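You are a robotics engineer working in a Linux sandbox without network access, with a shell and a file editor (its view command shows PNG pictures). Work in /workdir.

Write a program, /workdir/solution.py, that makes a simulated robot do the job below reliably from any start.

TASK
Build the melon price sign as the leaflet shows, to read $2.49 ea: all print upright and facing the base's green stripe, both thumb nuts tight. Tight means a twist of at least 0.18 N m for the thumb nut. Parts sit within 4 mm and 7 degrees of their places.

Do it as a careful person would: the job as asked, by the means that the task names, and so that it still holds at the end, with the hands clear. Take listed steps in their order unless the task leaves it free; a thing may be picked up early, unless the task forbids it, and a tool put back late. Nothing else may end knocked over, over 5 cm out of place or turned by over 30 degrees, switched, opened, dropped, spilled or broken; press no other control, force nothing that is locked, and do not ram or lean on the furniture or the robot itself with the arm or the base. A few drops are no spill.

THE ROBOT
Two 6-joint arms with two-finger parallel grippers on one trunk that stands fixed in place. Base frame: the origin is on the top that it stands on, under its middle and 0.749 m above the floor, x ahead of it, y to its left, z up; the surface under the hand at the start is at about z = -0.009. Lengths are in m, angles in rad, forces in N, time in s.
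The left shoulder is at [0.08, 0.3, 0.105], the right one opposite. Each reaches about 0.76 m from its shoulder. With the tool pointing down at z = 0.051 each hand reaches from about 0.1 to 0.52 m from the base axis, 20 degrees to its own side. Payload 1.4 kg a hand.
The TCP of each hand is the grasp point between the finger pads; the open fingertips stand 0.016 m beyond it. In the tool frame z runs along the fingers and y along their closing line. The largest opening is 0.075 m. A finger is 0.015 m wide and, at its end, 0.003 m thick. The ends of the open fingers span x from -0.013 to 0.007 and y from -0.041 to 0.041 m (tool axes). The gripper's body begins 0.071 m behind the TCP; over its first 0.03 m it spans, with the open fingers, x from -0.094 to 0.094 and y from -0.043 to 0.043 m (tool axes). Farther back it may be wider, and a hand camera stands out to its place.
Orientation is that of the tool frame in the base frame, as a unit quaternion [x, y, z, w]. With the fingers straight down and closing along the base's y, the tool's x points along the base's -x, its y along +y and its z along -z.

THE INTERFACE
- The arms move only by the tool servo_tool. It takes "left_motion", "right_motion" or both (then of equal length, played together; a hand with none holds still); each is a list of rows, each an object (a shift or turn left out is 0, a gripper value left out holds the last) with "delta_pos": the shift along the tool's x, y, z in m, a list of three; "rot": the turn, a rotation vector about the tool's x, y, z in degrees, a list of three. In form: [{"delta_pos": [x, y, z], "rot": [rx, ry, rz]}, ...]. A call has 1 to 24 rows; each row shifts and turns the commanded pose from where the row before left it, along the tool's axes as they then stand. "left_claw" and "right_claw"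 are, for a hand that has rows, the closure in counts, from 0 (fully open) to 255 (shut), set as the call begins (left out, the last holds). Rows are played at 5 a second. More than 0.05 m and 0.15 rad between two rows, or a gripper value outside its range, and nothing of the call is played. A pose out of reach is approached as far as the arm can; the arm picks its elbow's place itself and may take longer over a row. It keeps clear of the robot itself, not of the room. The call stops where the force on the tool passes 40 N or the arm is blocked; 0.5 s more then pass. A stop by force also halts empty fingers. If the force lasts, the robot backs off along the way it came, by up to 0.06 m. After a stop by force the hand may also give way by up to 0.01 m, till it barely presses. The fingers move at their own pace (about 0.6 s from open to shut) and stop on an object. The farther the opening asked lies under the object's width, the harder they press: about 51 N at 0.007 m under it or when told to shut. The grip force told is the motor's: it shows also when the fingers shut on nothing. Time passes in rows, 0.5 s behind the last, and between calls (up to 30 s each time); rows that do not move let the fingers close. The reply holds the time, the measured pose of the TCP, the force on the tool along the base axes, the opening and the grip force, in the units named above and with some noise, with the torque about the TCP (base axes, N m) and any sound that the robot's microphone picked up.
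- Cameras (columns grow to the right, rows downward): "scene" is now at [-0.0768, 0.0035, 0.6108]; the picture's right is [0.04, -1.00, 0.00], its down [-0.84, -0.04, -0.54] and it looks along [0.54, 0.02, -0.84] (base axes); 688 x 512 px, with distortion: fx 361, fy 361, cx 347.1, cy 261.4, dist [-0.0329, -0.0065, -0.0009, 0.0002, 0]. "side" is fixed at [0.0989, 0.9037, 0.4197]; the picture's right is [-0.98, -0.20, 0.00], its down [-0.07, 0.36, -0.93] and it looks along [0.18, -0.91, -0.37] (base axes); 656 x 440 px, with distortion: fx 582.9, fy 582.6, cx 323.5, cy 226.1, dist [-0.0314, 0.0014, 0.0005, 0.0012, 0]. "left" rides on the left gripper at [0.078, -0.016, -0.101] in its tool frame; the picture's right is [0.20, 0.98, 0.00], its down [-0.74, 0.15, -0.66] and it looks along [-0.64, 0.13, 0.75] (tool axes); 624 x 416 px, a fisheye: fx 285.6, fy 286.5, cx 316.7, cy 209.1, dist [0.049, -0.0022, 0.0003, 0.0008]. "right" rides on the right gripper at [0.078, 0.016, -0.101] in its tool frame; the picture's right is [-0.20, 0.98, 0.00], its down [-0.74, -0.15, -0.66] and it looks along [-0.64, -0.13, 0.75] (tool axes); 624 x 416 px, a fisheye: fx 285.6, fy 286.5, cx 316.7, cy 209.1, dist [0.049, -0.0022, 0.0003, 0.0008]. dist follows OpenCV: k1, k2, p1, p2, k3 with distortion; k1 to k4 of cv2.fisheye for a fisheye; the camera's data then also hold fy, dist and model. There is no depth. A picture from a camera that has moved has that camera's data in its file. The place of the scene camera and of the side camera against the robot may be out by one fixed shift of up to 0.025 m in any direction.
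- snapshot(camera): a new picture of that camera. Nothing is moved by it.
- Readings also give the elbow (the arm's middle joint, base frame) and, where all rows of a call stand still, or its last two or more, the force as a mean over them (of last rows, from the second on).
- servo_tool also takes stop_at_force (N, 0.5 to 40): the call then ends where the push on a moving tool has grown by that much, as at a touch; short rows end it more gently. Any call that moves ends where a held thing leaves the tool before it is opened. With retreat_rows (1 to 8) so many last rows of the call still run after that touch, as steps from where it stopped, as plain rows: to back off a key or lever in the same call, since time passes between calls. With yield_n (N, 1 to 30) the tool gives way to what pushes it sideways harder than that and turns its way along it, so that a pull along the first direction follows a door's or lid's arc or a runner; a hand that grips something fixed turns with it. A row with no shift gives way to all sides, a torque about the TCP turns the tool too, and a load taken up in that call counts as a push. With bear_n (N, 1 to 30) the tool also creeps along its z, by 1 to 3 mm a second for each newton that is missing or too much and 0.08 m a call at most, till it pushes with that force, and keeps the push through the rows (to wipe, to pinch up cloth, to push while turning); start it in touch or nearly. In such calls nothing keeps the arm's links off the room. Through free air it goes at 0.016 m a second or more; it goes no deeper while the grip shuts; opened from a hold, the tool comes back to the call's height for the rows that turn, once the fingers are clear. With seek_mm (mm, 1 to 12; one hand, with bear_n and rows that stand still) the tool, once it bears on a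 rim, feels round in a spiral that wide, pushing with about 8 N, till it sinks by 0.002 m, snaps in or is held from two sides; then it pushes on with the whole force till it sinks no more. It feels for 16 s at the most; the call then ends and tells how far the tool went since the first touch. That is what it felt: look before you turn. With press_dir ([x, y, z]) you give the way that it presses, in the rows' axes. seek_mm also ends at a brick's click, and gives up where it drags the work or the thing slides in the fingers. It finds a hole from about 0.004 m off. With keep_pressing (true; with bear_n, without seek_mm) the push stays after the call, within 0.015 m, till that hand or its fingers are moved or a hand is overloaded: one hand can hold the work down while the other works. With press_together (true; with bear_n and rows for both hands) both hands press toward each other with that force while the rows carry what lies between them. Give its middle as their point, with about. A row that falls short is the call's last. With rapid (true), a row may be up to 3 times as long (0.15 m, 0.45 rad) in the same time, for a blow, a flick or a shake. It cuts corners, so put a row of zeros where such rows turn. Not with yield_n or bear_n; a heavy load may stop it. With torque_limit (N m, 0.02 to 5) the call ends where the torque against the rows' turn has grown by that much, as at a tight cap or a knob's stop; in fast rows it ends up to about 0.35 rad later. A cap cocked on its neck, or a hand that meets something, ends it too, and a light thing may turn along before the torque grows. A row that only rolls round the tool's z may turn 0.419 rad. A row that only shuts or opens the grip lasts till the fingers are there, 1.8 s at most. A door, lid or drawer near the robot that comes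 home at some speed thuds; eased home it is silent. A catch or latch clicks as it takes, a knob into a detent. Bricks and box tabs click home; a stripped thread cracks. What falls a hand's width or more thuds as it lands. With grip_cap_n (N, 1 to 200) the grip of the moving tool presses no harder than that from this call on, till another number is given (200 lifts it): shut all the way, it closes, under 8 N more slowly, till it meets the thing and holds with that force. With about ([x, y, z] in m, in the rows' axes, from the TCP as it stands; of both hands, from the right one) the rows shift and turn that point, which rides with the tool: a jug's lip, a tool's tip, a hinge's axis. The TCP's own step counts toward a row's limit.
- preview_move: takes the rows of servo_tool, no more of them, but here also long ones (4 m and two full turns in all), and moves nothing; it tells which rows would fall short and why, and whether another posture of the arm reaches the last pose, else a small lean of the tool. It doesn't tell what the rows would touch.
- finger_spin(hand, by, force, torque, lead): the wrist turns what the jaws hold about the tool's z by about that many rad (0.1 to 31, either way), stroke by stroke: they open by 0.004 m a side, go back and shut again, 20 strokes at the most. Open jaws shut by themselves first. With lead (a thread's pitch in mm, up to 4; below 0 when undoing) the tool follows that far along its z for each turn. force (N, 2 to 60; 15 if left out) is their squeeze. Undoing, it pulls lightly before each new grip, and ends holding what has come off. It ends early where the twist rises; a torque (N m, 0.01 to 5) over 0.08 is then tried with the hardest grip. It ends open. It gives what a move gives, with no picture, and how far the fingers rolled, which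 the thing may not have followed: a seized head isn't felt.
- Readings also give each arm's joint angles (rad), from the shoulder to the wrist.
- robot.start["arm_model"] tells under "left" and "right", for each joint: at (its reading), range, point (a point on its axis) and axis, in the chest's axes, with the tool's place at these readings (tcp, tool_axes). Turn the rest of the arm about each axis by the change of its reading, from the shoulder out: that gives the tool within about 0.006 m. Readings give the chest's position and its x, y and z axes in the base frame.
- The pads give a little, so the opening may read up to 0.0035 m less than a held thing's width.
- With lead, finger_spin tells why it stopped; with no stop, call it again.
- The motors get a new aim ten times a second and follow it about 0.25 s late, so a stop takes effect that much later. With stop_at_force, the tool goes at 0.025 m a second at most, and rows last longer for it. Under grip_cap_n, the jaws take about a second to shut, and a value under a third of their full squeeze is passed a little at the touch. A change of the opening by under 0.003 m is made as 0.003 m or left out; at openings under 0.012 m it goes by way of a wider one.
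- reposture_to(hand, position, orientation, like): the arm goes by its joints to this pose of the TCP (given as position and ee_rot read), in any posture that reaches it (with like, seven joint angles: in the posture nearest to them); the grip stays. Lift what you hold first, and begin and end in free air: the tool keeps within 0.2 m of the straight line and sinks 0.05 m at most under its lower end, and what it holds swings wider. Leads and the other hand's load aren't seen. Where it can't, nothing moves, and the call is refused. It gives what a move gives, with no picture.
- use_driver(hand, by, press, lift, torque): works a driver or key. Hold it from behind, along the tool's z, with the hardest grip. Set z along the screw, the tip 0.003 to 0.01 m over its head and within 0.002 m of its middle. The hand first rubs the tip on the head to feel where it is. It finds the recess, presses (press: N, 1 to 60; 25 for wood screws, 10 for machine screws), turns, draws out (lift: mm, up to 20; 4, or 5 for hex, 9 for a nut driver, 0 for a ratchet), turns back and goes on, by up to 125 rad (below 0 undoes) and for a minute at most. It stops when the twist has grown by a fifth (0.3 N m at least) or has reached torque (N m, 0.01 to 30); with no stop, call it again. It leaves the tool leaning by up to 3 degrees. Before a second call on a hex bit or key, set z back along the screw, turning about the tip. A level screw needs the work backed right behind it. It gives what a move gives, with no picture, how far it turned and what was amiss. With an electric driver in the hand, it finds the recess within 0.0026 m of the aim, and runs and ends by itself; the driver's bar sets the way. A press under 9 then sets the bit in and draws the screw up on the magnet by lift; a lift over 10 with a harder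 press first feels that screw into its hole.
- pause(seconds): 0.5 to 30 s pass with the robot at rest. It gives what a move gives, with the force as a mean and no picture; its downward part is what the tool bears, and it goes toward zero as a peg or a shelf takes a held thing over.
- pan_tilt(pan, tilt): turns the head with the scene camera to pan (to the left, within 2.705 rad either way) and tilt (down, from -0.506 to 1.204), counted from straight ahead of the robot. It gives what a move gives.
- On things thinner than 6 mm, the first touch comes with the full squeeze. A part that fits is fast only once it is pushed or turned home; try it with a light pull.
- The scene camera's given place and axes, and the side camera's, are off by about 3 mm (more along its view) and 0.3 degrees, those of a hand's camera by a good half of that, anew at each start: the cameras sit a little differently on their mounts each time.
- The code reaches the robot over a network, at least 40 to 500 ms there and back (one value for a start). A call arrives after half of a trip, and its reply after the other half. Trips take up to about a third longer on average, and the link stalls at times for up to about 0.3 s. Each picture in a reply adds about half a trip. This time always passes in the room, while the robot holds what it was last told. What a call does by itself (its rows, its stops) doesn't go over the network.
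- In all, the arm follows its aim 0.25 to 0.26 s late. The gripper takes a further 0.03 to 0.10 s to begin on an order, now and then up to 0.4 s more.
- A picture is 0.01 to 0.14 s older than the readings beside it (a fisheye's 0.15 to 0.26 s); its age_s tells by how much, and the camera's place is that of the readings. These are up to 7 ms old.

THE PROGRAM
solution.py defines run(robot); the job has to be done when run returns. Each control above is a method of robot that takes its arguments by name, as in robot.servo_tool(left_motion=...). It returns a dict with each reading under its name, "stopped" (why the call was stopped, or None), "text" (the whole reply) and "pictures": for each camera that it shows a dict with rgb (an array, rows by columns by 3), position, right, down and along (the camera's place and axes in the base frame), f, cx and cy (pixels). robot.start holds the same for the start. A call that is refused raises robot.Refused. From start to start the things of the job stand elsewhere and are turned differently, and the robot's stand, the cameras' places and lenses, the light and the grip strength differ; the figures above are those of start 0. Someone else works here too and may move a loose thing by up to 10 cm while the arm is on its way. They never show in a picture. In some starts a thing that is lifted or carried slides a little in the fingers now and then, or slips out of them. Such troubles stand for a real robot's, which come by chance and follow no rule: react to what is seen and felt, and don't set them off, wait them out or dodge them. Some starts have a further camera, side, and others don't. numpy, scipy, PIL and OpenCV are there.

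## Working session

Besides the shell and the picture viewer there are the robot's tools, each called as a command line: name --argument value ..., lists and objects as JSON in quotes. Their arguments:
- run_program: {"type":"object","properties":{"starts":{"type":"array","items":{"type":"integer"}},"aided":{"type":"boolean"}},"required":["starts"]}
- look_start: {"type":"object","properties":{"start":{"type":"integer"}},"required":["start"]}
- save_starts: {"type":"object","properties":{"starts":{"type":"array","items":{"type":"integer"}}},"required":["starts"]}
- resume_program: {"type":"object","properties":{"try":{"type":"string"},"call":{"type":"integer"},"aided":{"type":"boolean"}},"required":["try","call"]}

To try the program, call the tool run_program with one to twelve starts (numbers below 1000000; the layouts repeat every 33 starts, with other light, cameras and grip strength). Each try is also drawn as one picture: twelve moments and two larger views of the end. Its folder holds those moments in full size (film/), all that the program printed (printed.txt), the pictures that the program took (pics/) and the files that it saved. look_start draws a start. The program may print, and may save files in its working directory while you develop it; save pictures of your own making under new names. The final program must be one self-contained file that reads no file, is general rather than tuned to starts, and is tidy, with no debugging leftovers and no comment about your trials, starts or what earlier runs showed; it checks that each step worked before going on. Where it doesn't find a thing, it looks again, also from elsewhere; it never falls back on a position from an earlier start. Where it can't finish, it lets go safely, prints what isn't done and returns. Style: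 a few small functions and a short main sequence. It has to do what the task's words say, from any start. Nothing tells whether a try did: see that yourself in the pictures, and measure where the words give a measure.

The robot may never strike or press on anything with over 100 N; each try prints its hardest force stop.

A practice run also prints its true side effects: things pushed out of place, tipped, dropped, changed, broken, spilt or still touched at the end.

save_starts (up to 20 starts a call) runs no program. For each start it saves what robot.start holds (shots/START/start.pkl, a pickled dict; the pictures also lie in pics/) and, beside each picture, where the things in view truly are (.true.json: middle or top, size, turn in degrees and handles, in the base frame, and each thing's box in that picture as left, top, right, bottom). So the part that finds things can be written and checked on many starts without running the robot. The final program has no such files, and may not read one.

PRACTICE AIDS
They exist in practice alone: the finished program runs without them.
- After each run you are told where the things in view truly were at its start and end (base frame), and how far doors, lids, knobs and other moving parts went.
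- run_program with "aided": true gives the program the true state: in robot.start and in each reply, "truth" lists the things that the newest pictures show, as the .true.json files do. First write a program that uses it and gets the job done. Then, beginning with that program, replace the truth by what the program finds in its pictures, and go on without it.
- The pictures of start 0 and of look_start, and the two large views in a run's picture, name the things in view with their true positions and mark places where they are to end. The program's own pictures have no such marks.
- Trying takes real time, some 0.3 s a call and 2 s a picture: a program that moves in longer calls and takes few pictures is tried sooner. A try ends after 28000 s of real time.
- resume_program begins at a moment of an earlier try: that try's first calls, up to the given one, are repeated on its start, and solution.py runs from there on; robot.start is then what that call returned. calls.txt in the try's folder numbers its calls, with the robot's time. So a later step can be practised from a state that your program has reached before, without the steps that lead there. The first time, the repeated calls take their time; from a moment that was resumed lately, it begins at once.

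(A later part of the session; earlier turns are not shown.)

View /workdir/runs/039_start212/film.png

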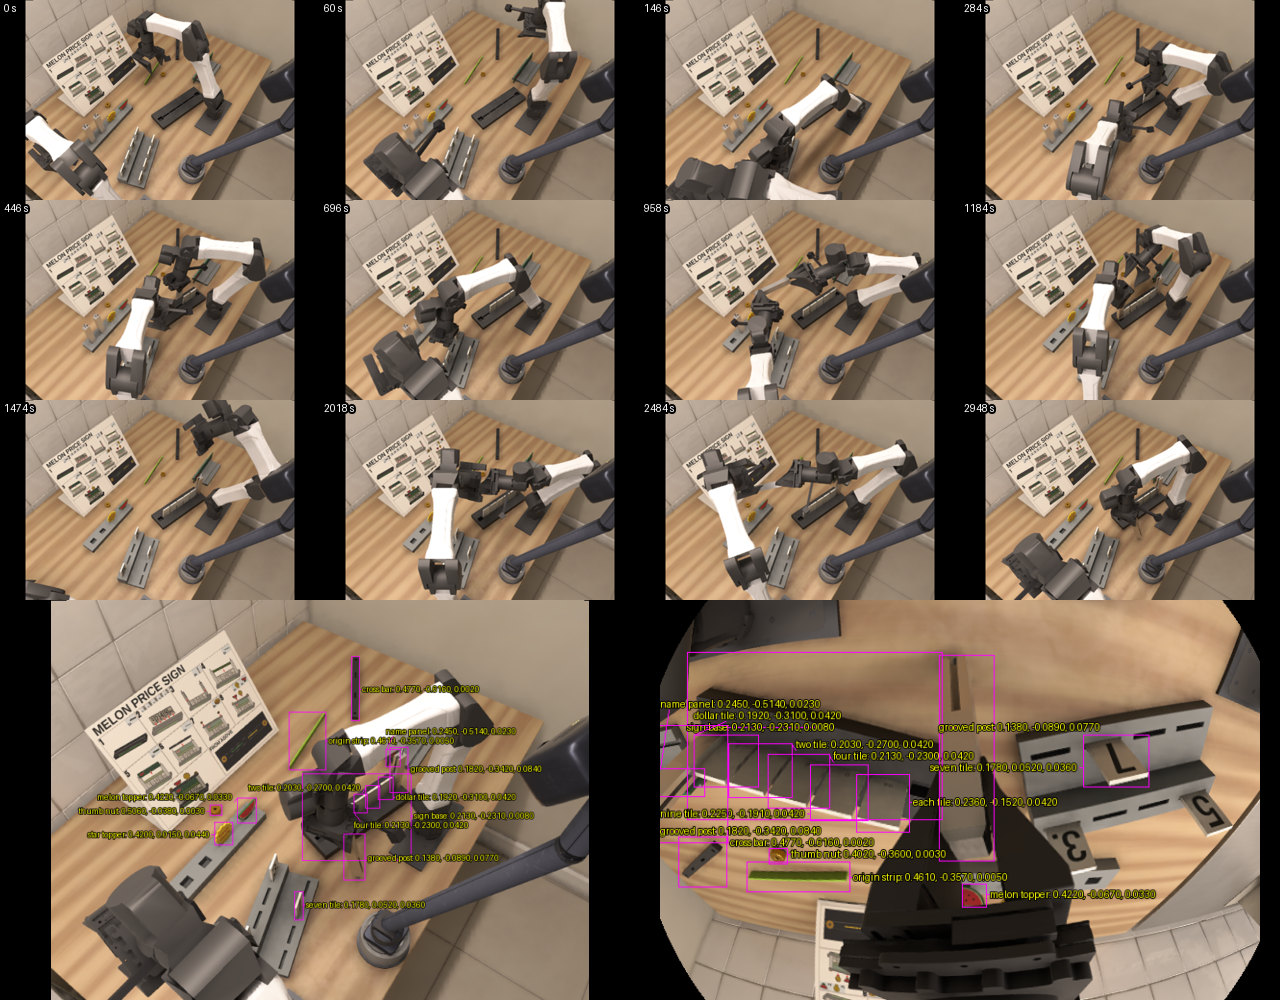

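View /workdir/runs/039_start214/film.png

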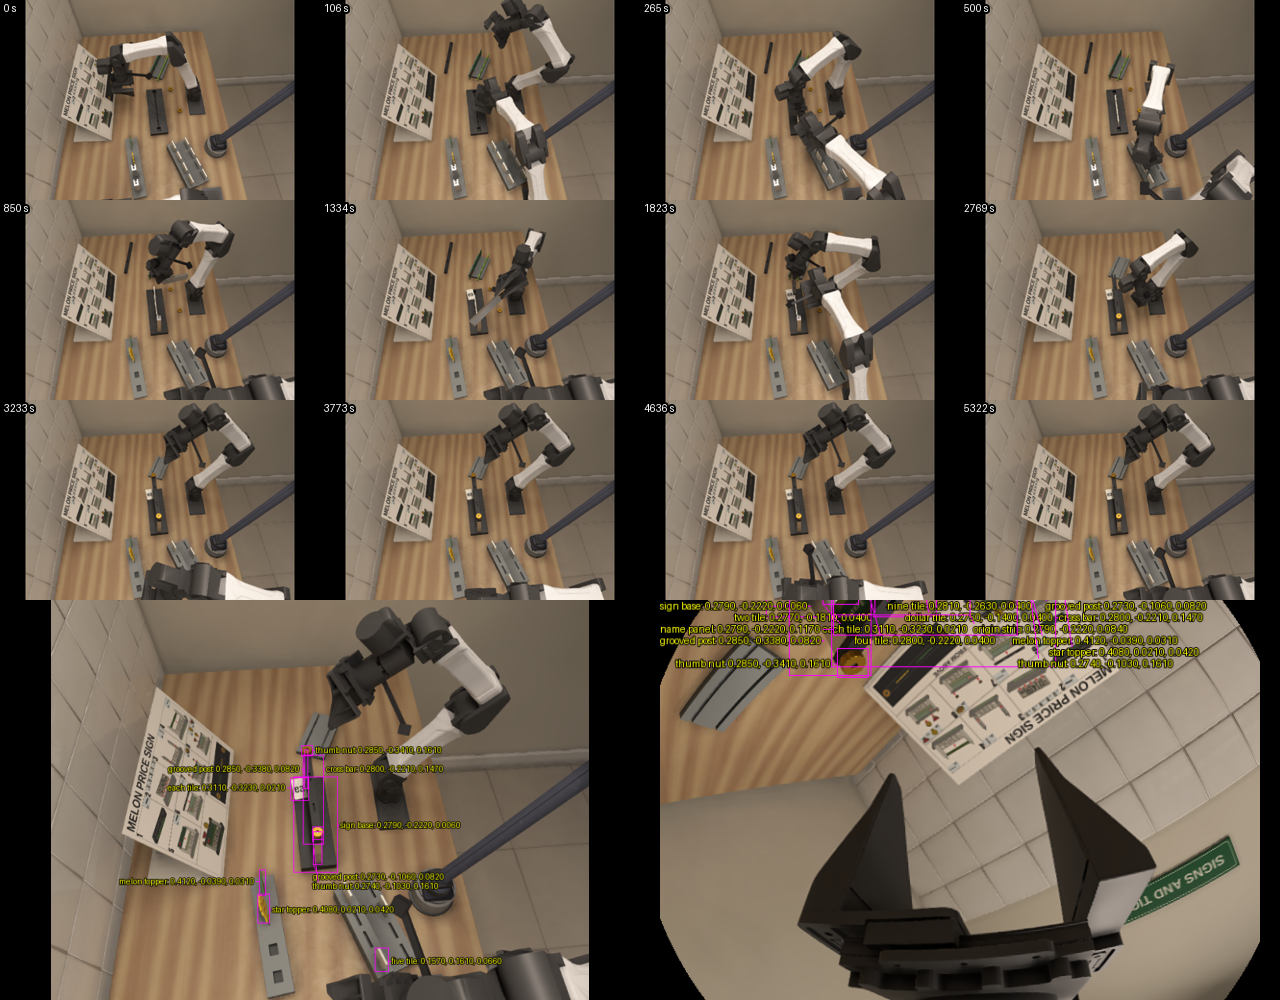

